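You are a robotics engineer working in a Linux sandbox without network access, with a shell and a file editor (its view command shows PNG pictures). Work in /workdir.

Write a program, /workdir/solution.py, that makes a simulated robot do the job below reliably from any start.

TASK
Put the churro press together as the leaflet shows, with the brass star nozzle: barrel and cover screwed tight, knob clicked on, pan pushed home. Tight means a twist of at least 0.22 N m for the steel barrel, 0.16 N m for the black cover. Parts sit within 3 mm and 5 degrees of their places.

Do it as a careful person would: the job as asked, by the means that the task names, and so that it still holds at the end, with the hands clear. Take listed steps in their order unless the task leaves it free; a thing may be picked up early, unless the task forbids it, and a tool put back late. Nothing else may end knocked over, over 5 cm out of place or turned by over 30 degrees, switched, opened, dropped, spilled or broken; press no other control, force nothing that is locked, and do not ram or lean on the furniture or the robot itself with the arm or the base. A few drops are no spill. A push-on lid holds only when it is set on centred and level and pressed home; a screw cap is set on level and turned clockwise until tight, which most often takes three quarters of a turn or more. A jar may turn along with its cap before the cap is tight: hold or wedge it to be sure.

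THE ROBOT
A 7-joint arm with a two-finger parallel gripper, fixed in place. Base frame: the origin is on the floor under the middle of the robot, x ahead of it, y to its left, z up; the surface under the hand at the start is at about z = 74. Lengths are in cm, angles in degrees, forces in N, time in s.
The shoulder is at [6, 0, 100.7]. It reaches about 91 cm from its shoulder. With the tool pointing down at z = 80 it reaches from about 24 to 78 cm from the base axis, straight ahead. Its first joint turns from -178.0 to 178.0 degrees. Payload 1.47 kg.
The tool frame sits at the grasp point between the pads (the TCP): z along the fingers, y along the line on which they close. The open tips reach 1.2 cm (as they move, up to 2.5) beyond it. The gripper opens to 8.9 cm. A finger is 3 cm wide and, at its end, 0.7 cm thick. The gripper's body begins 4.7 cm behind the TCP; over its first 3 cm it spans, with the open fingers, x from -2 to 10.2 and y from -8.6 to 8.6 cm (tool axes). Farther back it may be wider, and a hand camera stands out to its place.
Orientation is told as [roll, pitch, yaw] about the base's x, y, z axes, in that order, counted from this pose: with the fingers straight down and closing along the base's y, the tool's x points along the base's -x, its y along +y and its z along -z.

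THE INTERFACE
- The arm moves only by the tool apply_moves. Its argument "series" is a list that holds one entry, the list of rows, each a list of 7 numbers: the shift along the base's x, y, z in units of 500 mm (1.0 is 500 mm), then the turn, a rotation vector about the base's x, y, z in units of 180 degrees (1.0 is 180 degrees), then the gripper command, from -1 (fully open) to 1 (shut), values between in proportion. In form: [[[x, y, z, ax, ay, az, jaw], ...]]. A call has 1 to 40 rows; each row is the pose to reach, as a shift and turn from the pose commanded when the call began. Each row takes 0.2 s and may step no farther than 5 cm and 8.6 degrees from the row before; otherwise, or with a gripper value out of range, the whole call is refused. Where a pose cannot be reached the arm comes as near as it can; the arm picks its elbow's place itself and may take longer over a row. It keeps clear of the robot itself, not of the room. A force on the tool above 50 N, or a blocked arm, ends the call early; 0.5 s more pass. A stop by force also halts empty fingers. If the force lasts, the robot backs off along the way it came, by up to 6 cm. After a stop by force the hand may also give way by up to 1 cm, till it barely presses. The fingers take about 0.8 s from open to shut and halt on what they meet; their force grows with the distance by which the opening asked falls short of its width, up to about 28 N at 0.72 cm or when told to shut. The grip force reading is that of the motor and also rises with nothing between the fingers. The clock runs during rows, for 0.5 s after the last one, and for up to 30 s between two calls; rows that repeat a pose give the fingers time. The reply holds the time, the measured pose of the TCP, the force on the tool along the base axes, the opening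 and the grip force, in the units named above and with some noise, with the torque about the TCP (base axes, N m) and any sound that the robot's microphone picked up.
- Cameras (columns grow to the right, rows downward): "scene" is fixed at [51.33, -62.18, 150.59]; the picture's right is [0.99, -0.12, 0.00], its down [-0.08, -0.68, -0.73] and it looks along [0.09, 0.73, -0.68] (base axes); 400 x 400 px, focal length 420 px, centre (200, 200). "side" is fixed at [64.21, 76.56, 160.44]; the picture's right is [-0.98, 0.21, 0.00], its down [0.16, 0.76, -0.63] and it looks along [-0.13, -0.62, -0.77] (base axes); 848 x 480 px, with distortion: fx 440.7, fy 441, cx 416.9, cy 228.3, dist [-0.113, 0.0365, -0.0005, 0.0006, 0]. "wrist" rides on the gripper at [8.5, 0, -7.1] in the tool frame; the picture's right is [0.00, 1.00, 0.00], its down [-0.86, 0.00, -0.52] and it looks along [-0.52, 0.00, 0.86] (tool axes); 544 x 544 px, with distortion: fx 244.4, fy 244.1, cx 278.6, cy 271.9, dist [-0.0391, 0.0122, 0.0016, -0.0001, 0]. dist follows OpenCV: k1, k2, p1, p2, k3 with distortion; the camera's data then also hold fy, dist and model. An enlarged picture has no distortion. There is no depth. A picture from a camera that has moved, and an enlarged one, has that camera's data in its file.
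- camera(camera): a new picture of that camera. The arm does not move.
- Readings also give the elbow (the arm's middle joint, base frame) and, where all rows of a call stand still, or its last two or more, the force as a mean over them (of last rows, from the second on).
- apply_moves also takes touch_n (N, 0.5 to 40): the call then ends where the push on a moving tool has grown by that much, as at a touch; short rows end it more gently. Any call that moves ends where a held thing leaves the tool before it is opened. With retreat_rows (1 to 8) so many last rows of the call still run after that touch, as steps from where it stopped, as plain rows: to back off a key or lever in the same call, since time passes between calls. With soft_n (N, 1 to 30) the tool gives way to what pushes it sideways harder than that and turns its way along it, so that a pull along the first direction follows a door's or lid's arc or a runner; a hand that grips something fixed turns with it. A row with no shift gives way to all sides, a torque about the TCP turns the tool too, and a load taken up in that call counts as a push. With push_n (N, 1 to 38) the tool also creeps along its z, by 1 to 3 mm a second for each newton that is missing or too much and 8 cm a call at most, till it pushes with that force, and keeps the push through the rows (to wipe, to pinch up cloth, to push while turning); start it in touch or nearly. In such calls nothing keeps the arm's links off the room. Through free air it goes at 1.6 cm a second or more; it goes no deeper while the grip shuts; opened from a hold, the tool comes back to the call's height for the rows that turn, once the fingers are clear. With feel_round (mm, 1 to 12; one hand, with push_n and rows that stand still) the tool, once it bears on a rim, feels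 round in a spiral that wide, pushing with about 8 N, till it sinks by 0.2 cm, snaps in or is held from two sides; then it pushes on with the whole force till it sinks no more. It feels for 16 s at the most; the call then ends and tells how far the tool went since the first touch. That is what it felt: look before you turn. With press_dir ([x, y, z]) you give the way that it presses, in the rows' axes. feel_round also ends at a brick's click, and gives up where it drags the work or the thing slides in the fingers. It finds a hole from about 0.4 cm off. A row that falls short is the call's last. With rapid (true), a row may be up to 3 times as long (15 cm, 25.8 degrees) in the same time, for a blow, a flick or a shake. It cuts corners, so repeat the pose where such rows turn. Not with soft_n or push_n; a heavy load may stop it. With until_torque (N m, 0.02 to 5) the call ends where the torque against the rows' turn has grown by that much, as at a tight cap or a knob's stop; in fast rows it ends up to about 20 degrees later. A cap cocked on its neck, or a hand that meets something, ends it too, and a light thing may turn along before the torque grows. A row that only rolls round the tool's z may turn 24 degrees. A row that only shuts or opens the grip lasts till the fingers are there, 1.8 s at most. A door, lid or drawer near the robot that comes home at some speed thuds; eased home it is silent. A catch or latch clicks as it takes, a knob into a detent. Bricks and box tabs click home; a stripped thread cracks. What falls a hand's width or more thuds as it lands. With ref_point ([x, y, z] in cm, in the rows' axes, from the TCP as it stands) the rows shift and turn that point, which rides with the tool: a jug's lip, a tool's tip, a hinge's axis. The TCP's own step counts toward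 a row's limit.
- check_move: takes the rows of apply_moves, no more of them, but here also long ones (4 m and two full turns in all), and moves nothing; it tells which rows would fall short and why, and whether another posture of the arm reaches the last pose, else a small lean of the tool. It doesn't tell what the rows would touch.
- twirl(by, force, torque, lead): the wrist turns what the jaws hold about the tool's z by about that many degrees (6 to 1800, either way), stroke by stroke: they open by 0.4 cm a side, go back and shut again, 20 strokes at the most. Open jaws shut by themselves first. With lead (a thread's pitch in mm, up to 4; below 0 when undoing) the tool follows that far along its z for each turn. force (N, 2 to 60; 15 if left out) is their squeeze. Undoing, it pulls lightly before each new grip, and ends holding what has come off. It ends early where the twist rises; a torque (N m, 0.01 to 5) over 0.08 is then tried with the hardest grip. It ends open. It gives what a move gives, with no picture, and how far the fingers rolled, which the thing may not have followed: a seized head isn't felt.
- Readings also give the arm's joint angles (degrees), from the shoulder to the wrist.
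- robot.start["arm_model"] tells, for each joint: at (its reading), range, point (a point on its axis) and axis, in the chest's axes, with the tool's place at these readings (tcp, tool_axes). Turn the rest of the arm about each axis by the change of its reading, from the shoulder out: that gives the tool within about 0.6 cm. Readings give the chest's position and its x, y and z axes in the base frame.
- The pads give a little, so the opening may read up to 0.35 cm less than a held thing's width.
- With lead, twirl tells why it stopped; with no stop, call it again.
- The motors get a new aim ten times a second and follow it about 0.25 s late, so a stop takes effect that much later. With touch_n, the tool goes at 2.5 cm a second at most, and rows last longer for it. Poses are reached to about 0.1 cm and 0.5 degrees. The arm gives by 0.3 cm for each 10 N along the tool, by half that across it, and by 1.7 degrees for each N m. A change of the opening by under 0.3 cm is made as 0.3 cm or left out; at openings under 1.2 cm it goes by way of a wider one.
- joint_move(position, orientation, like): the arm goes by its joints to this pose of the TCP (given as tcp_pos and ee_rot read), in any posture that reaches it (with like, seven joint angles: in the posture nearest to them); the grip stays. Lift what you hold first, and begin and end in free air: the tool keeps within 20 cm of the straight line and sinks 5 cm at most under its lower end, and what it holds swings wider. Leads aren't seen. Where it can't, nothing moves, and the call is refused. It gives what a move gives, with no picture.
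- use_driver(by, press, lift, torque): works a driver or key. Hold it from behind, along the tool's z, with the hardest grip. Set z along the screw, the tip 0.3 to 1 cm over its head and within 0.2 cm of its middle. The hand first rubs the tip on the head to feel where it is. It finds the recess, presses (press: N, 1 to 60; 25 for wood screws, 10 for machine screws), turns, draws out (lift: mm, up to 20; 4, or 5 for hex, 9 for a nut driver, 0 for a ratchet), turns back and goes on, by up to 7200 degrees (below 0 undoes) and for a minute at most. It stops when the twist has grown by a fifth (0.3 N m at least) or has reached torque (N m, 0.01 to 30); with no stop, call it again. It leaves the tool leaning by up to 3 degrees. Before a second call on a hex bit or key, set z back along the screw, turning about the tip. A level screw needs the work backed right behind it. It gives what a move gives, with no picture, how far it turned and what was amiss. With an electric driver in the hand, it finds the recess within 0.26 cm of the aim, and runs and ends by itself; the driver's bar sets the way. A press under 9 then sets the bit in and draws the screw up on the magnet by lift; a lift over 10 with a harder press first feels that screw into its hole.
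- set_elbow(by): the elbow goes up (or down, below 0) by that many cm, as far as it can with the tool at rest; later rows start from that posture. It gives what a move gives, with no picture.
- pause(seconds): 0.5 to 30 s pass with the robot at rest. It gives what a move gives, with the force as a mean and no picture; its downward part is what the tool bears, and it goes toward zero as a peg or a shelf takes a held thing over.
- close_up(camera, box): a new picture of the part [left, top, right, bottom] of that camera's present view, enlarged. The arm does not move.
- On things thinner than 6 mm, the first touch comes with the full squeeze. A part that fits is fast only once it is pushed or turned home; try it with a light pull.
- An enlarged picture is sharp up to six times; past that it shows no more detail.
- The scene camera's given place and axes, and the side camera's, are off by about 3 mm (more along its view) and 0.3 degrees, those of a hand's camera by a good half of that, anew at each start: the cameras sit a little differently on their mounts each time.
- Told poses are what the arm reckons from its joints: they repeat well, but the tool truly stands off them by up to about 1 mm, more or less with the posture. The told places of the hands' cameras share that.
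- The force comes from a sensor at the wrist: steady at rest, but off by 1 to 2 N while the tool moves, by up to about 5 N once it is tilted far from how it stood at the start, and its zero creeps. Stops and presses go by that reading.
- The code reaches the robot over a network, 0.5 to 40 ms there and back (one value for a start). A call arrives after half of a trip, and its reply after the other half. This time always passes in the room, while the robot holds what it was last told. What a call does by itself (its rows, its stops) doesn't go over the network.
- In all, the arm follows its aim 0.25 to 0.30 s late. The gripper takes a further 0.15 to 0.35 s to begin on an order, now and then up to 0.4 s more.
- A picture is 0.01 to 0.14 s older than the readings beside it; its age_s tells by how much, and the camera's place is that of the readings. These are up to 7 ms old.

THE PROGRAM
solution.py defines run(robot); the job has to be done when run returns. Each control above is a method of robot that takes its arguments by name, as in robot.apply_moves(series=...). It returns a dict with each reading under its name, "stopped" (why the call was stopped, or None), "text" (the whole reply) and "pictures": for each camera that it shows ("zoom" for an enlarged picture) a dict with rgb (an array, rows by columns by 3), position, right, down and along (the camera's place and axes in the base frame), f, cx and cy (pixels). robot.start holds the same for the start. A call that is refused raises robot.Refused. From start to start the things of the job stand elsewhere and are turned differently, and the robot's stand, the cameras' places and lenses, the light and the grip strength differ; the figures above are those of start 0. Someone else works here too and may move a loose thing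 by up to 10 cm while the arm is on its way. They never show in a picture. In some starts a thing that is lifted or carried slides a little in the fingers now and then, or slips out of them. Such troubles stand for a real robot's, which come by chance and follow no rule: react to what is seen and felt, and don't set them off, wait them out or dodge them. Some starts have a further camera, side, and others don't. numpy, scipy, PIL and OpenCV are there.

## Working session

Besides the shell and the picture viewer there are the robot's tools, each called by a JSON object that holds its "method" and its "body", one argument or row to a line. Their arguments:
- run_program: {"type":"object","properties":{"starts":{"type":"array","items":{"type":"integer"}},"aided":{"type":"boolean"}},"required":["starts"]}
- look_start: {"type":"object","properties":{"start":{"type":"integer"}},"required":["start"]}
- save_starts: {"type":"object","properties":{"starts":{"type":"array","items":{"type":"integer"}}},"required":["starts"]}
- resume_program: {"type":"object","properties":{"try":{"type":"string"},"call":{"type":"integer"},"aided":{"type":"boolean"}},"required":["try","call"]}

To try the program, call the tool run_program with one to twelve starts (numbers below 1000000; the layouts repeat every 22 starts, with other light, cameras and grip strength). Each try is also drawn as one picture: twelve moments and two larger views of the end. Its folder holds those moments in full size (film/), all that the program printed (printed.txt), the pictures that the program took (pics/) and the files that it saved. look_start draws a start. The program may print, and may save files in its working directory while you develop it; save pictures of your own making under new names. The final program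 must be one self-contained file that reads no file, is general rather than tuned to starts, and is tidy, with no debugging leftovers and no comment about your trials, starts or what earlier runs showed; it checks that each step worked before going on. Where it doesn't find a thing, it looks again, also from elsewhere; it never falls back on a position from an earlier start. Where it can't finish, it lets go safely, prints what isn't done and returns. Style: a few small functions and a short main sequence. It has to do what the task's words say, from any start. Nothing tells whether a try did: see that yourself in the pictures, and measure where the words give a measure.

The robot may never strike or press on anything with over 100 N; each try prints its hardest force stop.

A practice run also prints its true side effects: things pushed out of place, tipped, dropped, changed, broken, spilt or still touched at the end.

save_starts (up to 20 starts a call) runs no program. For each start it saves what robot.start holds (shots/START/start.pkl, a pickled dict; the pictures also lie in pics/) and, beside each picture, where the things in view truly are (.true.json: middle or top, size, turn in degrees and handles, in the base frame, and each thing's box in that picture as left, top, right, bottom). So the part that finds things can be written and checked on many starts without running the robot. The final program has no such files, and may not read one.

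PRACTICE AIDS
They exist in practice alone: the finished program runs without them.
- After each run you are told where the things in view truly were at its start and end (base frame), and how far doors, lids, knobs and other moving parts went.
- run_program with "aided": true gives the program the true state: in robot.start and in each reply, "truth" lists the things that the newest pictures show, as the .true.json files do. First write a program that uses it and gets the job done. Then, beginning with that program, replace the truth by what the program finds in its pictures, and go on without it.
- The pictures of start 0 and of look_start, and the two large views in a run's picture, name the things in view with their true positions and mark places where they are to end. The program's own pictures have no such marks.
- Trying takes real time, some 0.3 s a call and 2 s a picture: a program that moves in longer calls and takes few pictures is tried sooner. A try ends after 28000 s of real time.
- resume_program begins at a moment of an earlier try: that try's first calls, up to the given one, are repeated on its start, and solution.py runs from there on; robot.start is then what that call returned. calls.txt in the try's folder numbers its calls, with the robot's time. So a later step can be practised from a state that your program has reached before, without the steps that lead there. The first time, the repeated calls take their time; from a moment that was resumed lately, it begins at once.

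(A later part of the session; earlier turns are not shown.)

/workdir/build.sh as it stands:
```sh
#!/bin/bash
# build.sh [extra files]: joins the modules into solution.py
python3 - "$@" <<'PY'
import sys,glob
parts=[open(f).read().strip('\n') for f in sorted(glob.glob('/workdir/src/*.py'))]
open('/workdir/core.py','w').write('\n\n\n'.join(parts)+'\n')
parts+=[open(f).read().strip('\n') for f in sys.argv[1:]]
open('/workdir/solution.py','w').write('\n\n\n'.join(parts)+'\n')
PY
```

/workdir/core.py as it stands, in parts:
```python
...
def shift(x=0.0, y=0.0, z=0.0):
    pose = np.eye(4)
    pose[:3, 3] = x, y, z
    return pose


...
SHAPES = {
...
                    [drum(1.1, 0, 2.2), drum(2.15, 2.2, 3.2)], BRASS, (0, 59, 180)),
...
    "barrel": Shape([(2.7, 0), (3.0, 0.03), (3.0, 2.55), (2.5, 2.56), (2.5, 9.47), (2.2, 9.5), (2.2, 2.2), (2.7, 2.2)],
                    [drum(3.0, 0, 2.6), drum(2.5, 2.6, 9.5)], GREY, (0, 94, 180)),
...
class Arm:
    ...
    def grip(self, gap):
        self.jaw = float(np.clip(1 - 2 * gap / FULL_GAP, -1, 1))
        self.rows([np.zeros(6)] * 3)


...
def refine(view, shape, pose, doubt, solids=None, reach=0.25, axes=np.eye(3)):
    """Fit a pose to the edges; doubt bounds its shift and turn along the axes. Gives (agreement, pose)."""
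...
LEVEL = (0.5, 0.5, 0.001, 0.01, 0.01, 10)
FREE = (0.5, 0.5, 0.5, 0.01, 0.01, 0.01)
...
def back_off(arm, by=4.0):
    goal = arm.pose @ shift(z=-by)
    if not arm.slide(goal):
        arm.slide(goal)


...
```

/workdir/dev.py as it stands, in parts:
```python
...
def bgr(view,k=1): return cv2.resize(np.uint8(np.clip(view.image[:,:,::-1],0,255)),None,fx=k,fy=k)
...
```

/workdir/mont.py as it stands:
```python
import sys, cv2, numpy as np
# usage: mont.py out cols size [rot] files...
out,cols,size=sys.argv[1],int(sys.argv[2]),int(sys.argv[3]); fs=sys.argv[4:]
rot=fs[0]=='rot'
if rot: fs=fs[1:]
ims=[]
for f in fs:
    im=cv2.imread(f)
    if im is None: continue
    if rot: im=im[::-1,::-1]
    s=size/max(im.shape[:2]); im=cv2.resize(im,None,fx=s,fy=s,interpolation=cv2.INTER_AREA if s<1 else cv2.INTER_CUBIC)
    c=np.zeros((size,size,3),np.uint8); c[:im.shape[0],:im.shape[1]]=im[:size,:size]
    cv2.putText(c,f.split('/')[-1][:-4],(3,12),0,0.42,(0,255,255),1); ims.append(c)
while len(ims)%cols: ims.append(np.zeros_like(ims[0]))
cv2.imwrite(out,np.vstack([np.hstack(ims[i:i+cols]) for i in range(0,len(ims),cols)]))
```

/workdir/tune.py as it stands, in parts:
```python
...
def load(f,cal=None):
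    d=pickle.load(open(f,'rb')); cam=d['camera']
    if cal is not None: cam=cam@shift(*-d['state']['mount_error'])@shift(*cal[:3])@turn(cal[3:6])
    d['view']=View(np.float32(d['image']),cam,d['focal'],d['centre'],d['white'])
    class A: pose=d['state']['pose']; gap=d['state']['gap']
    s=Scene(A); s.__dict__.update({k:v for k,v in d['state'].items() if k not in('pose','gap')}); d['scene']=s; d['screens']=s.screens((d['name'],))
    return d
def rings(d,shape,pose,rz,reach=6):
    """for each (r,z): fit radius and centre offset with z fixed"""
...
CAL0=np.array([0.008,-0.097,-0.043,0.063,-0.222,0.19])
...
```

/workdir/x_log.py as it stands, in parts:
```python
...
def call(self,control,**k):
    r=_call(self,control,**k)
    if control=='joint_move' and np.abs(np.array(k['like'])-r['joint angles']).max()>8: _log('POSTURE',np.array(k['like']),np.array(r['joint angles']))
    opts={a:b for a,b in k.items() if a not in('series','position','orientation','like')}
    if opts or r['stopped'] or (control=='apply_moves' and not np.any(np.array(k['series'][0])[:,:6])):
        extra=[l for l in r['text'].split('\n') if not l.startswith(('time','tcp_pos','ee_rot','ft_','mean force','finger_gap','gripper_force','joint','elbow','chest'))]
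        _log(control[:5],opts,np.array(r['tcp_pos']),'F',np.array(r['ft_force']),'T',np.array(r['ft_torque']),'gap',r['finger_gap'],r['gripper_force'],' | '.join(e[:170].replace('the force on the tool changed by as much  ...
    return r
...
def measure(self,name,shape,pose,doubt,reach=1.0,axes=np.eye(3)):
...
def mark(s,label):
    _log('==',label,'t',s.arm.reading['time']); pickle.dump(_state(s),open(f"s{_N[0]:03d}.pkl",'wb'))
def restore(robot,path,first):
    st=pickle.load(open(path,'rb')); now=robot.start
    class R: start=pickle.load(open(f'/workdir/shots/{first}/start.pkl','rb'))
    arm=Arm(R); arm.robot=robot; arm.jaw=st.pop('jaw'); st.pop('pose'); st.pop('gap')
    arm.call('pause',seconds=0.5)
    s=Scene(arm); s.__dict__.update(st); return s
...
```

{"method": "resume_program", "body": {
  "try": "runs/016_start0",
  "call": 81
}}

```text
start 0: the program ran to its end; ended at 214 s after 42 calls; force stops 0; side effects: ch barrel is still touched; picture: runs/020_start0/film.png
truly, at the start (base frame, cm): brass star nozzle middle [55.3, 50.2, 75.6], turned 137.0 degrees; orange gasket middle [76.7, 12.5, 74.5], turned 154.0 degrees; white plunger middle [59.1, -27.2, 80.5], turned -50.0 degrees; wooden palm disc middle [55.0, 19.8, 74.7], turned 4.0 degrees; steel drip pan middle [55.4, -7.2, 74.9], turned -111.0 degrees; steel barrel middle [70.1, 24.2, 76.8], turned -139.0 degrees; black cover middle [68.2, -5.4, 74.8], turned -55.0 degrees; red knob middle [48.1, 19.0, 75.1], turned -101.0 degrees; plain steel nozzle middle [58.0, 28.2, 76.0], turned -90.0 degrees; nozzle block middle [58.0, 32.0, 75.3], turned -90.0 degrees
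truly, at the end (base frame, cm): brass star nozzle middle [66.0, 10.0, 80.8], turned 107.0 degrees; orange gasket middle [66.1, 10.0, 81.9], turned 151.0 degrees; white plunger middle [59.1, -27.2, 80.5], turned -50.0 degrees; wooden palm disc middle [55.0, 19.8, 74.7], turned 4.0 degrees; steel drip pan middle [55.4, -7.2, 74.9], turned -111.0 degrees; steel barrel middle [66.0, 10.0, 85.7], turned 120.0 degrees; black cover middle [68.2, -5.4, 74.8], turned -55.0 degrees; red knob middle [48.1, 19.0, 75.1], turned -101.0 degrees; plain steel nozzle middle [58.0, 28.2, 76.0], turned -90.0 degrees; nozzle block middle [58.0, 32.0, 75.3], turned -90.0 degrees; leaflet middle [94.1, 1.9, 87.3], turned -83.0 degrees
e from [73.68 27.31 77.17] tilt 94 pick[lean 34 cam -139] put[lean 60 cam -30] goal [40. 32. 74.] tcp [-0.69  0.    6.7 ] open 6.6
[2] apply {} [66.01  9.91 85.01] F [-0.6  0.   0. ] T [ 0.   -0.08  0.  ] gap 6.56 0.0 
[7]   measure barrel  0.70 at [73.65 27.27 77.17] d [ 0.01 -0.08  0.  ] turn [ 0.   -0.    0.73]
[9] apply {'touch_n': 5} [68.41 22.58 77.82] F [-0.2  0.1 -0.9] T [ 0.03 -0.08 -0.02] gap 6.56 0.0 
[10] apply {'touch_n': 5} [68.69 22.77 77.36] F [ 0.4  0.3 -0.7] T [0.01 0.01 0.  ] gap 6.56 0.0 
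[11] apply {} [68.64 22.77 77.33] F [ 0.6  0.4 -0.9] T [-0.06  0.03  0.  ] gap 5.0 27.8 
[16] POSTURE [ 71.99   4.45  -2.94 123.84 -60.66  78.17 127.6 ] [ 63.1   4.5   6.1 123.7 -60.9  78.7 127.7]
[18]   measure barrel held 0.88 at [39.91 31.86 76.78] d [-0.15  0.19  0.16] turn [-0.38 -0.21 -0.17]
[19] apply {'touch_n': 4} [39.51 32.4  81.77] F [ 1.  -1.6 -2.4] T [0.13 0.1  0.13] gap 4.97 28.0 
[20] apply {'touch_n': 3} [39.51 32.53 80.74] F [ 1.1 -1.7 -0.5] T [0.07 0.09 0.14] gap 4.97 28.1 stopped in row 10: TOUCH
[21] apply {} [39.51 32.53 80.74] F [ 0.7 -1.6 -0.4] T [0.09 0.01 0.15] gap 6.64 0.0 
[22] == barrel stands t 179.9
[22] PLAN barrel cost 0.7 final True from [40. 32. 74.] tilt 0 pick[lean 0 cam 45] put[lean 0 cam 15] goal [66.06  9.93 80.8 ] tcp [ 0.   -0.    8.09] open 6.6
[23] apply {} [34.28 35.45 84.15] F [ 1.  -1.7 -0.6] T [0.09 0.01 0.13] gap 6.64 0.1 
[28]   measure barrel  0.47 at [40.19 32.12 74.  ] d [0.19 0.12 0.  ] turn [-0.    0.   -0.01]
[30] apply {'touch_n': 5} [40.19 32.09 82.57] F [0.2 0.4 0.6] T [-0.06  0.03  0.  ] gap 6.64 0.1 
[31] apply {'touch_n': 5} [40.21 32.1  82.08] F [-0.1  0.2  0.2] T [-0.03  0.    0.  ] gap 6.64 0.0 
[32] apply {} [40.2  32.13 82.1 ] F [0.6 0.3 0.3] T [-0.04  0.06 -0.01] gap 4.83 28.1 
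[36]   measure barrel held 0.63 at [62.21  8.88 84.34] d [-0.08  0.16  0.03] turn [-0.35  0.75  0.  ]
[37]   measure gasket  0.97 at [66.2   9.87 81.39] d [ 0.15 -0.07 -0.  ] turn [0.   0.   0.12]
[40] == lined up t 203.2
[41] apply {'touch_n': 4} [66.34 10.03 89.45] F [-0.1  0.3 -1.6] T [-0.05  0.06  0.01] gap 4.83 27.3 stopped in row 13: TOUCH
[41] foot [66.25  9.83  7.33]
[42] apply {'push_n': 8, 'feel_round': 3} [66.11 10.04 88.94] F [-0.7 -0.2  0.9] T [-0.06  0.01 -0.01] gap 4.83 28.2 the tool went since the first touch: [-0.3, 0.0, -0.47] | stopped in row 3: it sank and bears again, or is held from two sides; the commanded pose is now the measured one
[42] foot [65.93  9.82  6.82]
[42] == barrel on t 213.8
```

```bash
cd /workdir && python3 mont.py v/a.png 4 480 runs/020_start0/m*barrel.jpg; tail -1 runs/020_start0/calls.txt; cat > x2.py <<'E'
def run(robot):
    sc=restore(robot,'/workdir/runs/020_start0/s042.pkl',0); arm=sc.arm
    for k in range(3):
        r=arm.call('twirl',by=720,torque=0.3,lead=2.0); print(r['text'])
        if 'tight' in r['text'] or r['stopped']: break
    arm.grip(6.6); back_off(arm,6); sc.held=None
    sc.fitted['barrel']=sc.measure('barrel',SHAPES['barrel'],shift(66.06,9.93,80.3),FREE)[1]
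    mark(sc,'screwed')
E
./build.sh x_log.py x2.py
```

```text
123 213.8 s apply_moves
```

View /workdir/v/a.png

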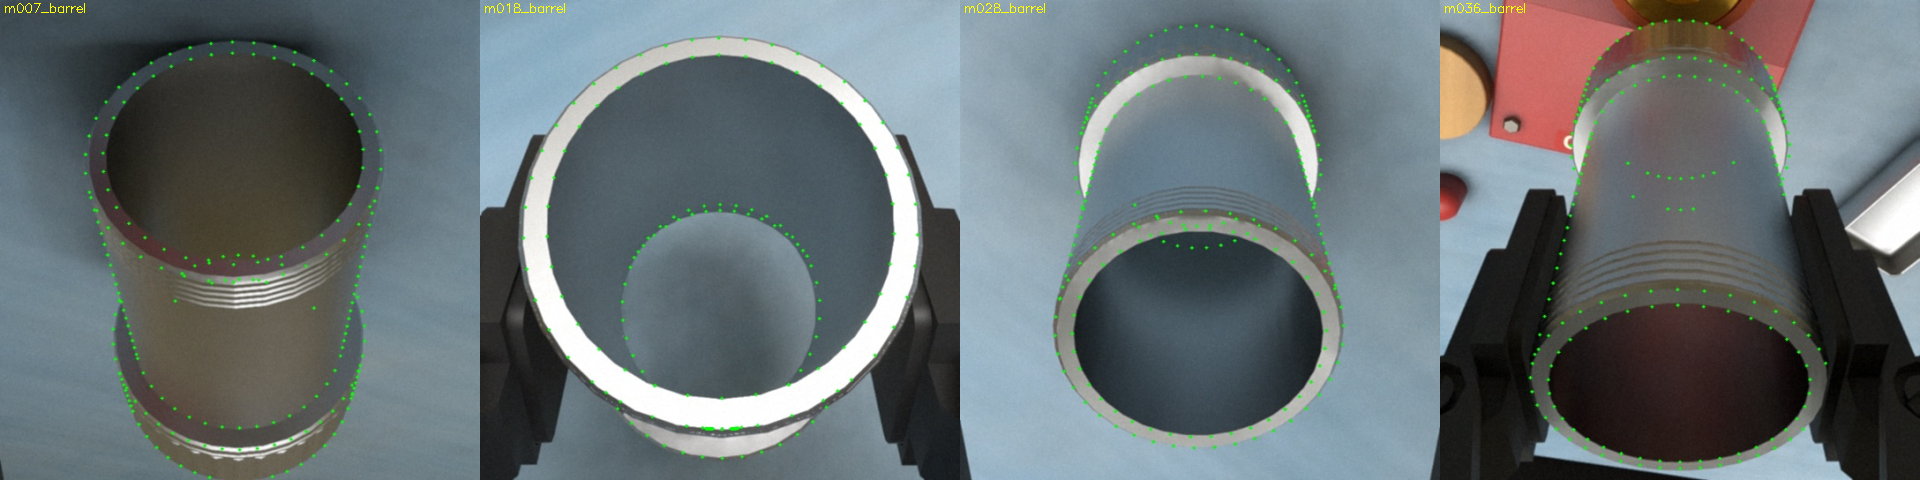

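{"method": "resume_program", "body": {
  "try": "runs/020_start0",
  "call": 123
}}

```text
start 0: the program ran to its end; ended at 300 s after 6 calls; force stops 0; side effects: none; picture: runs/021_start0/film.png
truly, at the start (base frame, cm): brass star nozzle middle [55.3, 50.2, 75.6], turned 137.0 degrees; orange gasket middle [76.7, 12.5, 74.5], turned 154.0 degrees; white plunger middle [59.1, -27.2, 80.5], turned -50.0 degrees; wooden palm disc middle [55.0, 19.8, 74.7], turned 4.0 degrees; steel drip pan middle [55.4, -7.2, 74.9], turned -111.0 degrees; steel barrel middle [70.1, 24.2, 76.8], turned -139.0 degrees; black cover middle [68.2, -5.4, 74.8], turned -55.0 degrees; red knob middle [48.1, 19.0, 75.1], turned -101.0 degrees; plain steel nozzle middle [58.0, 28.2, 76.0], turned -90.0 degrees; nozzle block middle [58.0, 32.0, 75.3], turned -90.0 degrees
truly, at the end (base frame, cm): brass star nozzle middle [66.0, 10.0, 80.8], turned 107.0 degrees; orange gasket middle [66.1, 10.0, 81.9], turned 151.0 degrees; white plunger middle [59.1, -27.2, 80.5], turned -50.0 degrees; wooden palm disc middle [55.0, 19.8, 74.7], turned 4.0 degrees; steel drip pan middle [55.4, -7.2, 74.9], turned -111.0 degrees; steel barrel middle [66.0, 10.0, 85.1], turned 121.0 degrees; black cover middle [68.2, -5.4, 74.8], turned -55.0 degrees; red knob middle [48.1, 19.0, 75.1], turned -101.0 degrees; plain steel nozzle middle [58.0, 28.2, 76.0], turned -90.0 degrees; nozzle block middle [58.0, 32.0, 75.3], turned -90.0 degrees; leaflet middle [94.1, 1.9, 87.3], turned -83.0 degrees
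[1] pause {'seconds': 0.5} [66.14 10.02 88.93] F [ 0.2 -0.1 -0.2] T [0.   0.02 0.  ] gap 4.83 27.7 
[2] twirl {'by': 720, 'torque': 0.3, 'lead': 2.0} [66.08 10.03 88.6 ] F [-0.2  0.2 -0.2] T [-0.03 -0.01  0.  ] gap 7.29 0.2 fingers rolled: 720.0 | strokes: 5
time: 258.2
tcp_pos: [66.08, 10.03, 88.6]
ee_rot: [0.5, 0.2, 13.7]
ft_force: [-0.2, 0.2, -0.2]
mean force: [-0.12, 0.02, -0.27]
ft_torque: [-0.03, -0.01, 0.0]
finger_gap: 7.29
gripper_force: 0.2
joint angles: [30.5, 34.2, -27.6, 87.2, 17.6, 63.2, 165.2]
elbow: [24.69, 8.2, 122.31]
chest position: [-0.01, -0.0, 100.7]
chest axes: [[1.0, 0.0, 0.0], [0.0, 1.0, 0.0], [0.0, 0.0, 1.0]]
fingers rolled: 720.0
strokes: 5
[3] twirl {'by': 720, 'torque': 0.3, 'lead': 2.0} [66.08 10.02 88.38] F [-0.3  0.2  0.2] T [-0.03 -0.03  0.  ] gap 7.21 0.0 fingers rolled: 308.0 | strokes: 4 | stopped: the twist at the wrist rose to the torque asked for
time: 296.6
tcp_pos: [66.08, 10.02, 88.38]
ee_rot: [0.2, -0.7, 75.4]
ft_force: [-0.3, 0.2, 0.2]
mean force: [-0.32, 0.23, 0.05]
ft_torque: [-0.03, -0.03, 0.0]
finger_gap: 7.21
gripper_force: 0.0
joint angles: [21.7, 32.0, -16.0, 88.2, 10.4, 61.1, 107.6]
elbow: [24.9, 5.99, 122.88]
chest position: [-0.01, -0.0, 100.7]
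chest axes: [[1.0, 0.0, 0.0], [0.0, 1.0, 0.0], [0.0, 0.0, 1.0]]
fingers rolled: 308.0
strokes: 4
stopped: the twist at the wrist rose to the torque asked for
[4] apply {} [66.08 10.03 88.38] F [-0.2  0.4 -0.1] T [-0.06 -0.02  0.  ] gap 6.59 0.0 
[6]   measure barrel  0.67 at [65.99  9.94 80.29] d [-0.07  0.01 -0.01] turn [ 0.  0. -0.]
[6] == screwed t 299.6
```

```bash
cd /workdir && python3 - <<'E'
from tune import *
sh=SHAPES['barrel']
for f,z in (('020_start0/m028',74),('020_start0/m036',None),('021_start0/m006',80.35),('020_start0/m018',None),('018_start0/m018',None),('020_start0/m007',None)):
    d=load(f'runs/{f}.pkl',CAL0); pose=d['fit'].copy()
    if z: pose=shift(*d['fit'][:2,3],z)
    pose=refine(d['view'],sh,pose,LEVEL,d['screens'],0.3)[1]
    print(f,d['name'],pose[:3,3])
    for l in rings(d,sh,pose,[(3,0.03),(3,2.55),(2.5,2.56),(2.5,9.47),(2.2,9.5),(2.2,2.2)],8): print('    ',l)
d=load('runs/021_start0/m006.pkl',CAL0); im=bgr(d['view'],2)
d=load('runs/020_start0/m028.pkl',CAL0); im2=bgr(d['view'],2)
cv2.imwrite('v/a.png',np.hstack([im[:,150:-150],im2[:,150:-150]]))
E
```

```text
020_start0/m028 barrel [40.184 32.219 74.   ]
     (3.000,0.03)->r 2.967 off -0.000,+0.000 vis 0.4 clear 0.9
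     (3.000,2.55)->r 2.918 off +0.010,+0.000 vis 0.6 clear 1.0
     (2.500,2.56)->r 2.493 off +0.000,-0.000 vis 0.4 clear 1.0
     (2.500,9.47)->r 2.506 off -0.007,+0.008 vis 1.0 clear 1.0
     (2.200,9.50)->r 2.150 off -0.035,-0.028 vis 1.0 clear 1.0
     (2.200,2.20)->r 2.214 off +0.000,-0.000 vis 0.3 clear 0.7
020_start0/m036 barrel [62.207  8.94  84.335]
     (3.000,0.03)->r 2.999 off +0.000,+0.000 vis 0.4 clear 1.0
     (3.000,2.55)->r 2.974 off +0.000,+0.000 vis 0.6 clear 1.0
     (2.500,2.56)->r 2.551 off +0.000,+0.000 vis 0.4 clear 0.9
     (2.500,9.47)->r 2.508 off -0.027,+0.001 vis 0.9 clear 1.0
     (2.200,9.50)->r 2.193 off +0.027,+0.004 vis 1.0 clear 1.0
     (2.200,2.20)->r 2.237 off +0.000,+0.000 vis 0.1 clear 0.4
021_start0/m006 barrel [66.046  9.887 80.35 ]
     (3.000,0.03)->r 2.960 off -0.000,-0.000 vis 0.4 clear 0.9
     (3.000,2.55)->r 2.949 off +0.030,-0.000 vis 0.6 clear 1.0
     (2.500,2.56)->r 2.493 off +0.000,-0.000 vis 0.4 clear 1.0
     (2.500,9.47)->r 2.510 off -0.010,-0.014 vis 1.0 clear 0.9
     (2.200,9.50)->r 2.153 off -0.001,+0.021 vis 1.0 clear 1.0
     (2.200,2.20)->r 2.120 off -0.000,+0.000 vis 0.2 clear 0.8
020_start0/m018 barrel [39.938 31.893 76.785]
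     (3.000,0.03)->r 3.000 off +0.000,+0.000 vis 0.0 clear 0.0
     (3.000,2.55)->r 2.965 off -0.000,+0.000 vis 0.3 clear 1.0
     (2.500,2.56)->r 2.500 off +0.000,+0.000 vis 0.1 clear 1.0
     (2.500,9.47)->r 2.505 off +0.001,-0.000 vis 1.0 clear 1.0
     (2.200,9.50)->r 2.200 off -0.004,+0.000 vis 1.0 clear 1.0
     (2.200,2.20)->r 2.151 off -0.076,+0.095 vis 0.8 clear 1.0
018_start0/m018 barrel [39.938 31.919 76.758]
     (3.000,0.03)->r 2.972 off -0.000,+0.000 vis 0.3 clear 0.9
     (3.000,2.55)->r 2.948 off -0.000,+0.023 vis 0.5 clear 1.0
     (2.500,2.56)->r 2.517 off +0.000,+0.001 vis 0.3 clear 1.0
     (2.500,9.47)->r 2.516 off +0.021,-0.007 vis 1.0 clear 1.0
     (2.200,9.50)->r 2.201 off -0.003,-0.001 vis 1.0 clear 1.0
     (2.200,2.20)->r 2.132 off +0.000,+0.000 vis 0.5 clear 1.0
020_start0/m007 barrel [73.718 27.15  77.171]
     (3.000,0.03)->r 2.979 off +0.000,-0.000 vis 0.3 clear 1.0
     (3.000,2.55)->r 2.939 off +0.000,-0.001 vis 0.6 clear 1.0
     (2.500,2.56)->r 2.508 off -0.000,-0.000 vis 0.4 clear 0.9
     (2.500,9.47)->r 2.520 off -0.013,+0.014 vis 1.0 clear 1.0
     (2.200,9.50)->r 2.163 off +0.033,+0.020 vis 1.0 clear 1.0
     (2.200,2.20)->r 2.085 off +0.000,-0.000 vis 0.2 clear 0.9
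```

View /workdir/v/a.png

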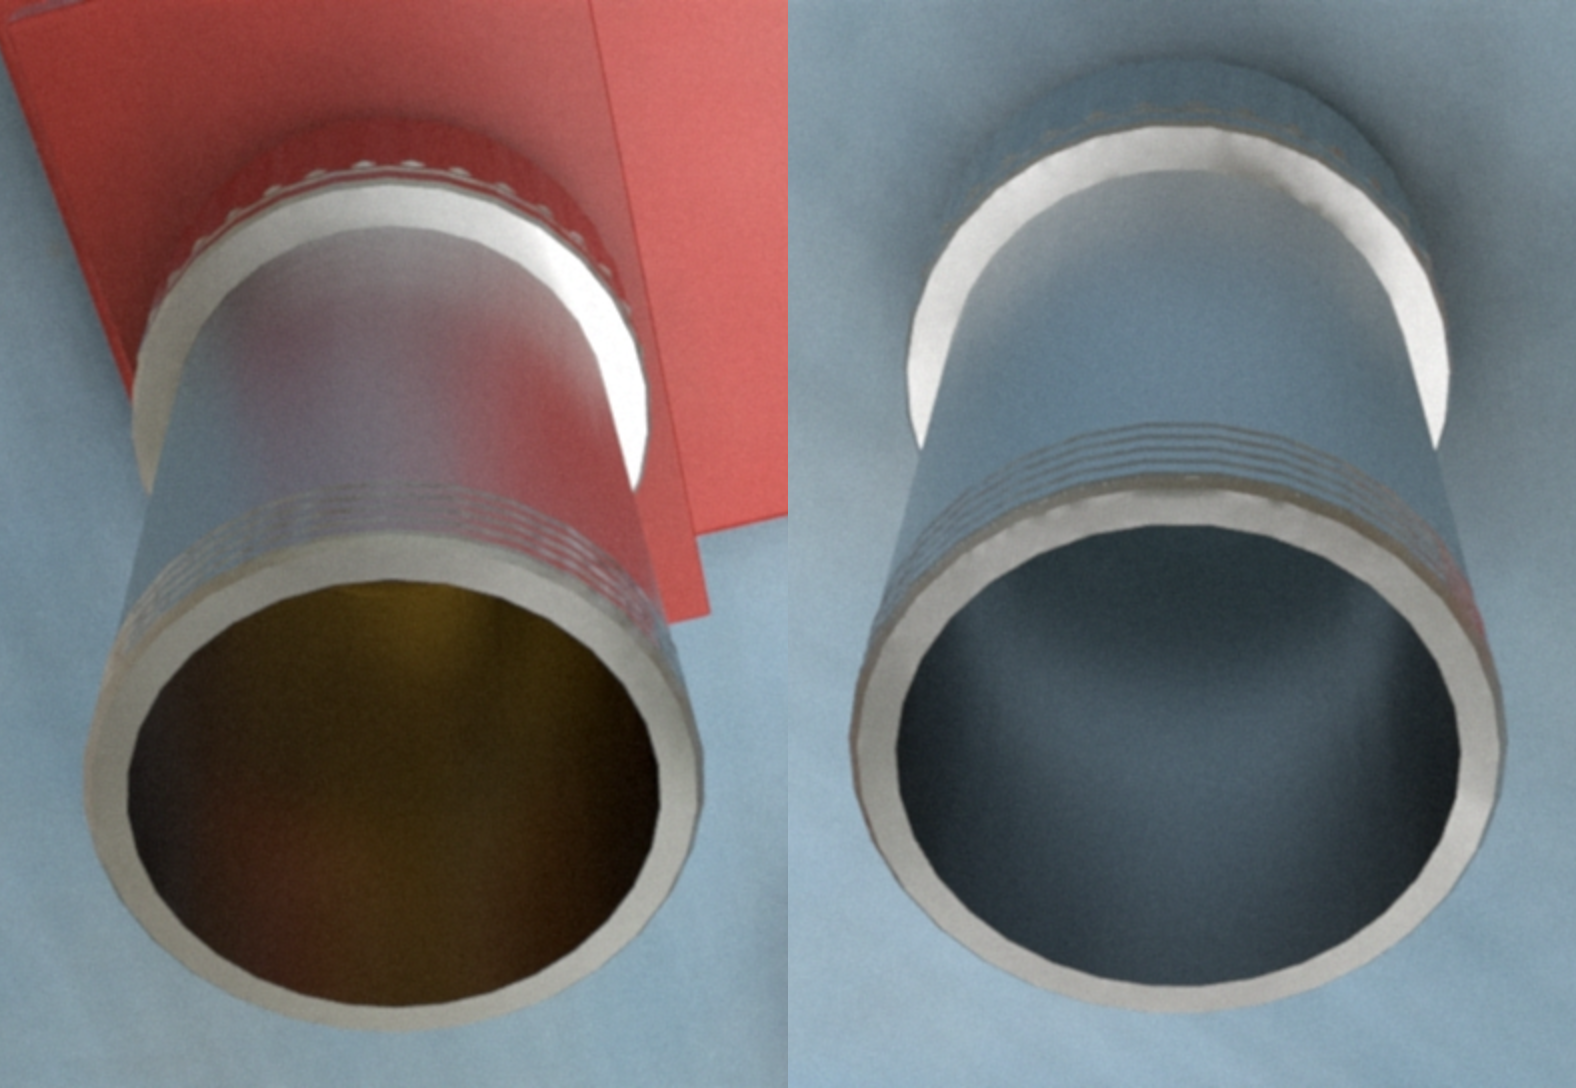

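```bash
cd /workdir && wc -l src/*.py && cat src/a_geometry.py src/b_things.py
```

```text
  215 src/a_geometry.py
   71 src/b_things.py
  165 src/c_arm.py
  222 src/d_vision.py
  147 src/e_scene.py
  127 src/f_plan.py
   69 src/g_moves.py
   80 src/h_hands.py
 1096 total
"""Assemble the churro press: nozzle, gasket, barrel, plunger, cover, palm disc, knob, pan.

Every thing is found by fitting its shape to the wrist camera's pictures. Lengths are in cm,
angles in degrees, forces in N; a pose is a 4 x 4 matrix in the robot's base frame.
"""
import itertools
from dataclasses import dataclass
from functools import cache, cached_property

import cv2
import numpy as np
from numpy.lib.stride_tricks import sliding_window_view
from scipy.ndimage import gaussian_filter1d
from scipy.spatial.transform import Rotation

TABLE = 74.0
X, Y, UP = np.eye(3)


class Setback(Exception):
    """A step did not work out; looking again and repeating it may help."""


# ---------------------------------------------------------------- geometry

def shift(x=0.0, y=0.0, z=0.0):
    pose = np.eye(4)
    pose[:3, 3] = x, y, z
    return pose


def turn(axis, degrees=1.0):
    pose = np.eye(4)
    pose[:3, :3] = cv2.Rodrigues(np.radians(degrees) * np.asarray(axis, float))[0]
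    return pose


def inverse(pose):
    return np.linalg.inv(pose)


def carry(pose, points):
    return np.asarray(points, float) @ pose[:3, :3].T + pose[:3, 3]


def unit(vectors):
    return vectors / (np.linalg.norm(vectors, axis=-1, keepdims=True) + 1e-12)


def turn_between(start, end):
    """Rotation vector, in degrees, that takes one pose's axes to the other's."""
    return Rotation.from_matrix(end[:3, :3] @ start[:3, :3].T).as_rotvec(degrees=True)


def distance(a, b):
    return np.linalg.norm(a[:3, 3] - b[:3, 3])


def tilt(pose):
    return np.degrees(np.arccos(np.clip(pose[2, 2], -1, 1)))


def heading(vector):
    return np.degrees(np.arctan2(vector[1], vector[0]))


def about(point, motion):
    return shift(*point) @ motion @ shift(*-np.asarray(point))


def box(x, y, z):
    """A block, as (middle, half sizes, radius of rounding), from its three ranges."""
    low, high = np.sort([x, y, z], axis=1).T
    return [*(low + high) / 2, *(high - low) / 2, 0.0]


def drum(radius, low, high, core=(0.0, 0.0)):
    return [0.0, 0.0, (low + high) / 2, *core, (high - low) / 2, radius]


def skin(blocks, spacing):
    """Points spread over the surface of some blocks."""
    points = []
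    for block in np.array(blocks):
        half = block[3:6] + [block[6], block[6], 0]
        axes = [np.linspace(-h, h, 2 + int(2 * h / spacing)) for h in half]
        grid = np.stack(np.meshgrid(*axes), -1).reshape(-1, 3)
        grid = grid[(np.abs(grid) > half - 1e-6).any(1)]
        core = np.clip(grid[:, :2], -block[3:5], block[3:5])
        out = grid[:, :2] - core
        grid[:, :2] = core + unit(out) * np.minimum(np.hypot(*out.T), block[6])[:, None]
        points.append(grid + block[:3])
    return np.vstack(points)


class Solids:
    """Blocks placed in the room, to keep clear of and to tell what they hide."""

    def __init__(self, placed):
        poses = np.array([pose for pose, blocks in placed for _ in blocks])
        self.blocks = np.vstack([blocks for _, blocks in placed])
        self.axes = poses[:, :3, :3]
        self.middles = poses[:, :3, 3] + np.einsum("bij,bj->bi", self.axes, self.blocks[:, :3])

    def distances(self, points, which=slice(None)):
        local = np.abs((points[None] - self.middles[which, None]) @ self.axes[which])
        x, y, z = np.moveaxis(local - self.blocks[which, None, 3:6], -1, 0)
        side = np.hypot(np.maximum(x, 0), np.maximum(y, 0)) + np.minimum(np.maximum(x, y), 0)
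        side -= self.blocks[which, 6:]
        return np.hypot(np.maximum(side, 0), np.maximum(z, 0)) + np.minimum(np.maximum(side, z), 0)

    def distance(self, points):
        return self.distances(points).min(0)

    def room(self, points, enough=4.0):
        """The least distance to any of some points, as far as it is not more than enough."""
        middle = points.mean(0, keepdims=True)
        near = self.distances(middle)[:, 0] < np.linalg.norm(points - middle, axis=1).max() + enough
        return self.distances(points, near).min(initial=enough)

    def hide(self, points, eye):
        length = np.linalg.norm(eye - points, axis=1)
        way = (eye - points) / length[:, None]
        gone = np.full(len(points), 0.3)
        hidden = np.zeros(len(points), bool)
        for _ in range(30):
            live = np.flatnonzero(~hidden & (gone < length - 2.5))
            if not len(live):
                break
            free = self.distance(points[live] + gone[live, None] * way[live])
            hidden[live] = free < -0.02
            gone[live] += np.maximum(free, 0.25)
        return hidden


class Shape:
    """An outline (radius, height) swept round an upright axis, or round a core rectangle.

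    The blocks are a coarser form of it, the leans are the ways in which it can lie on a level surface.
    """

    CELL = 0.02

    def __init__(self, outline, blocks, tone, leans=(0,), core=(0.0, 0.0)):
        self.outline, self.core = np.array(outline, float), np.array(core)
        self.blocks, self.tone, self.leans = blocks, tone, leans
        self.round = not any(core)
        self.radius, self.height = self.outline.max(0)
        self.middle = np.array([0, 0, self.height / 2])
        self.span = np.hypot(np.linalg.norm(core) + self.radius, self.height / 2)
        self.spacing = min(self.span / 12, 0.4)
        self.skin = skin(blocks, 0.9)
        self.sides = np.roll(self.outline, -1, axis=0) - self.outline
        bends = (unit(self.sides) * np.roll(unit(self.sides), 1, axis=0)).sum(1)
        corners = self.outline[(bends < 0.85) & (self.outline[:, 0] > 0)]
        self.creases = [self.ring(*corner, self.spacing) for corner in corners]
        self.faces = np.vstack([self.ring(*corner + step * side, 3 * self.spacing)[0]
                                for corner, side in zip(self.outline, self.sides)
                                for step in self.steps(side, 3 * self.spacing)])
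        section = np.zeros((int(self.height / self.CELL) + 6, int(self.radius / self.CELL) + 4), np.uint8)
        cv2.fillPoly(section, [np.int32(self.outline / self.CELL + [0.5, 2.5])], 1)
        self.section = cv2.erode(section, np.ones((3, 3), np.uint8)) > 0

    @staticmethod
    def steps(side, spacing):
        count = 1 + int(np.hypot(*side) / spacing)
        return (np.arange(count)[:, None] + 0.5) / count

    def ring(self, radius, height, spacing):
        """Points and directions along the level ring through a point of the outline."""
        angles = np.linspace(0, 2 * np.pi, 4 * (1 + int(1.57 * radius / spacing)), endpoint=False) + 0.01
        out = np.c_[np.cos(angles), np.sin(angles)]
        flat, along = [radius * out + np.sign(out) * self.core], [out[:, ::-1] * [-1, 1]]
        for axis, sign in itertools.product((0, 1), (-1, 1)):
            run = np.arange(-self.core[axis], self.core[axis], spacing)
            side = np.c_[run, np.full(len(run), sign * (self.core[1 - axis] + radius))]
            flat.append(side[:, ::1 - 2 * axis])
            along.append(np.tile(np.eye(2)[axis], (len(run), 1)))
        flat, along = np.vstack(flat), np.vstack(along)
        return np.c_[flat, np.full(len(flat), height)], np.c_[along, np.zeros(len(flat))]

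    def flanks(self, eye):
        """Points and directions along the lines where a round surface turns away from the eye."""
        for (r, z), (dr, dz) in zip(self.outline, self.sides):
            cosine = (r + dr * (eye[2] - z) / dz) / (np.hypot(*eye[:2]) + 1e-9) if dz > 0 else 2
            if self.round and abs(cosine) < 1:
                steps = self.steps((dr, dz), self.spacing)
                for angle in np.arctan2(eye[1], eye[0]) + np.arccos(cosine) * np.array([-1, 1]):
                    out = np.array([np.cos(angle), np.sin(angle), 0])
                    along = dr * out + dz * UP
                    yield r * out + z * UP + steps * along, np.tile(unit(along), (len(steps), 1))

    def shows(self, points, eye):
        """Which points of the surface the shape itself does not hide from the eye."""
        rays = points[:, None] + np.geomspace(0.12, 2 * self.span, 36)[:, None] * unit(eye - points)[:, None]
        radii = np.hypot(*(np.maximum(np.abs(rays[..., i]) - self.core[i], 0) for i in (0, 1)))
        rows = np.clip(np.int32(rays[..., 2] / self.CELL + 2.5), 0, self.section.shape[0] - 1)
        columns = np.minimum(np.int32(radii / self.CELL + 0.5), self.section.shape[1] - 1)
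        return ~self.section[rows, columns].any(1)

    def edges(self, eye):
        """The edges that an eye, given in the shape's own frame, can see."""
        points, along = (np.vstack(part) for part in zip(*self.creases, *self.flanks(eye)))
        seen = self.shows(points, eye)
        return points[seen], along[seen]

    def lowest(self, pose):
        radii, heights = self.outline.T
        x, y, z = pose[2, :3]
        return pose[2, 3] + (heights * z - radii * np.hypot(x, y)).min() - self.core @ np.abs([x, y])

    def resting(self, x, y, level, lean=0.0, yaw=0.0):
        """The pose with the middle over (x, y) and the lowest point on the given level."""
        pose = turn(UP, yaw) @ turn(Y, lean) @ shift(*-self.middle)
        return shift(x, y, level - self.lowest(pose)) @ pose
# ---------------------------------------------------------------- the things

# Tones: middle and spread of log(red / green), log(blue / green), log(brightness), all against the table's.
BRASS = (0.4, -1.2, -0.4), (0.3, 0.5, 2.0)
WOOD = (0.4, -0.58, -0.1), (0.13, 0.2, 0.7)
ORANGE = (0.8, -0.4, -0.4), (0.42, 0.35, 1.0)
RED = (1.1, -0.15, -0.5), (0.55, 0.25, 1.0)
BLACK = (0.13, -0.08, -1.3), (0.25, 0.25, 0.7)
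GREY = (0.15, -0.12, 0.0), (0.12, 0.13, 1.2)
PAPER = (0.21, -0.2, 0.0), (0.09, 0.1, 0.7)
BARE = (0.0, 0.0, 0.0), (0.12, 0.1, 0.6)

DOME = [(1.09 * np.cos(a), 1.3 + 0.9 * np.sin(a)) for a in np.linspace(0, np.pi / 2, 8)[:-1]]
SHAPES = {
    "nozzle": Shape([(0, 0), (0.85, 0), (1.25, 2.24), (2.145, 2.22), (2.147, 3.18), (1.252, 3.2), (0, 1.2)],
                    [drum(1.1, 0, 2.2), drum(2.15, 2.2, 3.2)], BRASS, (0, 59, 180)),
    "gasket": Shape([(2.205, 0.01), (2.597, 0.02), (2.595, 0.98), (2.202, 1.0)], [drum(2.6, 0, 1)], ORANGE, (0, 90)),
    "barrel": Shape([(2.7, 0), (3.0, 0.03), (3.0, 2.55), (2.5, 2.56), (2.5, 9.47), (2.2, 9.5), (2.2, 2.2), (2.7, 2.2)],
                    [drum(3.0, 0, 2.6), drum(2.5, 2.6, 9.5)], GREY, (0, 94, 180)),
    "plunger": Shape([(0, 0), (2.09, 0.03), (2.09, 1.25), (0.7, 1.26), (0.7, 10.35), (0.4, 10.45), (0.4, 13.03), (0, 13.1)],
                     [drum(2.1, 0, 1.3), drum(0.7, 1.3, 10.4), drum(0.4, 10.4, 13.1)], GREY, (0, 98)),
    "cover": Shape([(2.55, 0), (2.88, 0.05), (2.88, 1.67), (0.755, 1.7), (0.755, 1.1), (2.55, 1.1)],
                   [drum(2.9, 0, 1.7)], BLACK, (0, 90, 180)),
    "disc": Shape([(0.45, 0), (2.685, 0.05), (2.685, 1.35), (0.45, 1.4)], [drum(2.7, 0, 1.4)], WOOD, (0, 90)),
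    "knob": Shape([(0, 0), (1.06, 0.02), *DOME, (0, 2.2)], [drum(1.1, 0, 2.2)], RED, (0, 90)),
    "pan": Shape([(0, 0), (0.58, 0.1), (0.6, 1.77), (0.45, 1.8), (0.4, 0.2), (0, 0.15)],
                 [drum(0.6, 0, 1.8, (4.65, 2.1))], GREY, (0, 180), (4.65, 2.1)),
    "nozzle block": Shape([(0, 0), (0.1, 0.02), (0.1, 2.58), (0, 2.6)], [drum(0.1, 0, 3.7, (6.9, 2.7))], WOOD, (0,), (6.9, 2.7)),
}

# The stand's frame: on the table under the boss, with x the way in which the pan goes in.
PLATE_TOP, PLATE_MIDDLE, BOSS_TOP = 0.6, -4.1, 7.39
PLATE = Shape([(0, 0), (0.1, 0.02), (0.1, 0.55), (0, PLATE_TOP)], [drum(0.1, 0, PLATE_TOP, (8.9, 6.9))], RED, (0,), (8.9, 6.9))
BOSS = Shape([(1.32, 0), (2.6, 0.05), (2.58, 1.08), (1.32, 1.1)], [drum(2.65, 0, 1.1)], GREY)
BORE = Shape([(1.322, 0), (1.323, 0), (1.322, 0.001)], [drum(1.4, 0, 0.001)], GREY)
PIN = Shape([(0, 0), (0.7, 0), (0.7, 0.95), (0.4, 1.0), (0.4, 3.65), (0, 3.7)], [drum(0.7, 0, 1.0), drum(0.4, 1.0, 3.7)], GREY)
STAND = [box((-3.3, 3.3), (-5, 5), (5.4, 6.2)), drum(2.65, 6.2, BOSS_TOP), box((3.2, 3.7), (-2.9, 2.9), (0, 2.2)),
         *[box((-1.8, 1.8), (3.8 * side, 5 * side), (0, 5.4)) for side in (-1, 1)],
         *[box((-3, 3), (2.83 * side, 3.3 * side), (0, 1.2)) for side in (-1, 1)]]

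LEAFLET_WIDTH, LEAFLET_LEAN = 42, 28
LEAFLET = [box((0, 10), (-22, 22), (0, 31))]
FURNITURE = [(shift(z=TABLE), [box((-200, 200), (-200, 200), (-50, 0))])]



@dataclass(frozen=True)
class Part:
    width: float  # between the pads
    grips: tuple  # points by which it may be taken
    mate: tuple  # what it is lined up with: name, shape and height over that thing's foot
    entry: float  # height of its foot over the table where it meets the press
    seat: float  # the same where the fingers let go of it
    home: float  # the same in the end
    twist: float = 0.0  # N m with which it is screwed down
    leans: range = range(-170, 181, 10)  # of the tool against the part's axis
    rolls: tuple = (0,)  # by which the closing pads may tip it up


PARTS = {
    "nozzle": Part(4.3, ((0, 0, 2.8),), ("stand", BORE, BOSS_TOP), BOSS_TOP, 5.19, 5.19),
    "gasket": Part(0.97, ((0, 2.1, 0.95), (0, -2.1, 0.95)), ("nozzle", SHAPES["nozzle"], 0), 8.4, 8.05, BOSS_TOP,
                   leans=(0,), rolls=(0, -8, 8, -16, 16)),
    "barrel": Part(5.0, ((0, 0, 7.3), (0, 0, 6.3)), ("gasket", SHAPES["gasket"], 0), 8.4, 6.8, 6.2, twist=0.3),
    "plunger": Part(1.4, ((0, 0, 9.4), (0, 0, 5.0)), ("barrel", SHAPES["barrel"], 0), 15.8, 8.4, 8.4),
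    "cover": Part(5.8, ((0, 0, 1.1),), ("barrel", SHAPES["barrel"], 0), 21.5, 15.0, 14.6, twist=0.22),
    "disc": Part(5.4, ((0, 0, 0.85),), ("plunger", PIN, 9.4), 21.5, 18.8, 18.8),
    "knob": Part(2.2, ((0, 0, 0.85),), ("plunger", PIN, 9.4), 21.5, 20.2, 20.2),
    "pan": Part(5.4, ((-3.2, 0, 1.1), (3.2, 0, 1.1), (0, 0, 1.1)), ("stand", BORE, BOSS_TOP), *[PLATE_TOP] * 3, rolls=(0, -8, 8)),
}
PAN_CLEAR, PAN_IN, PAN_HOME = -9.2, -6.8, -2.05
```

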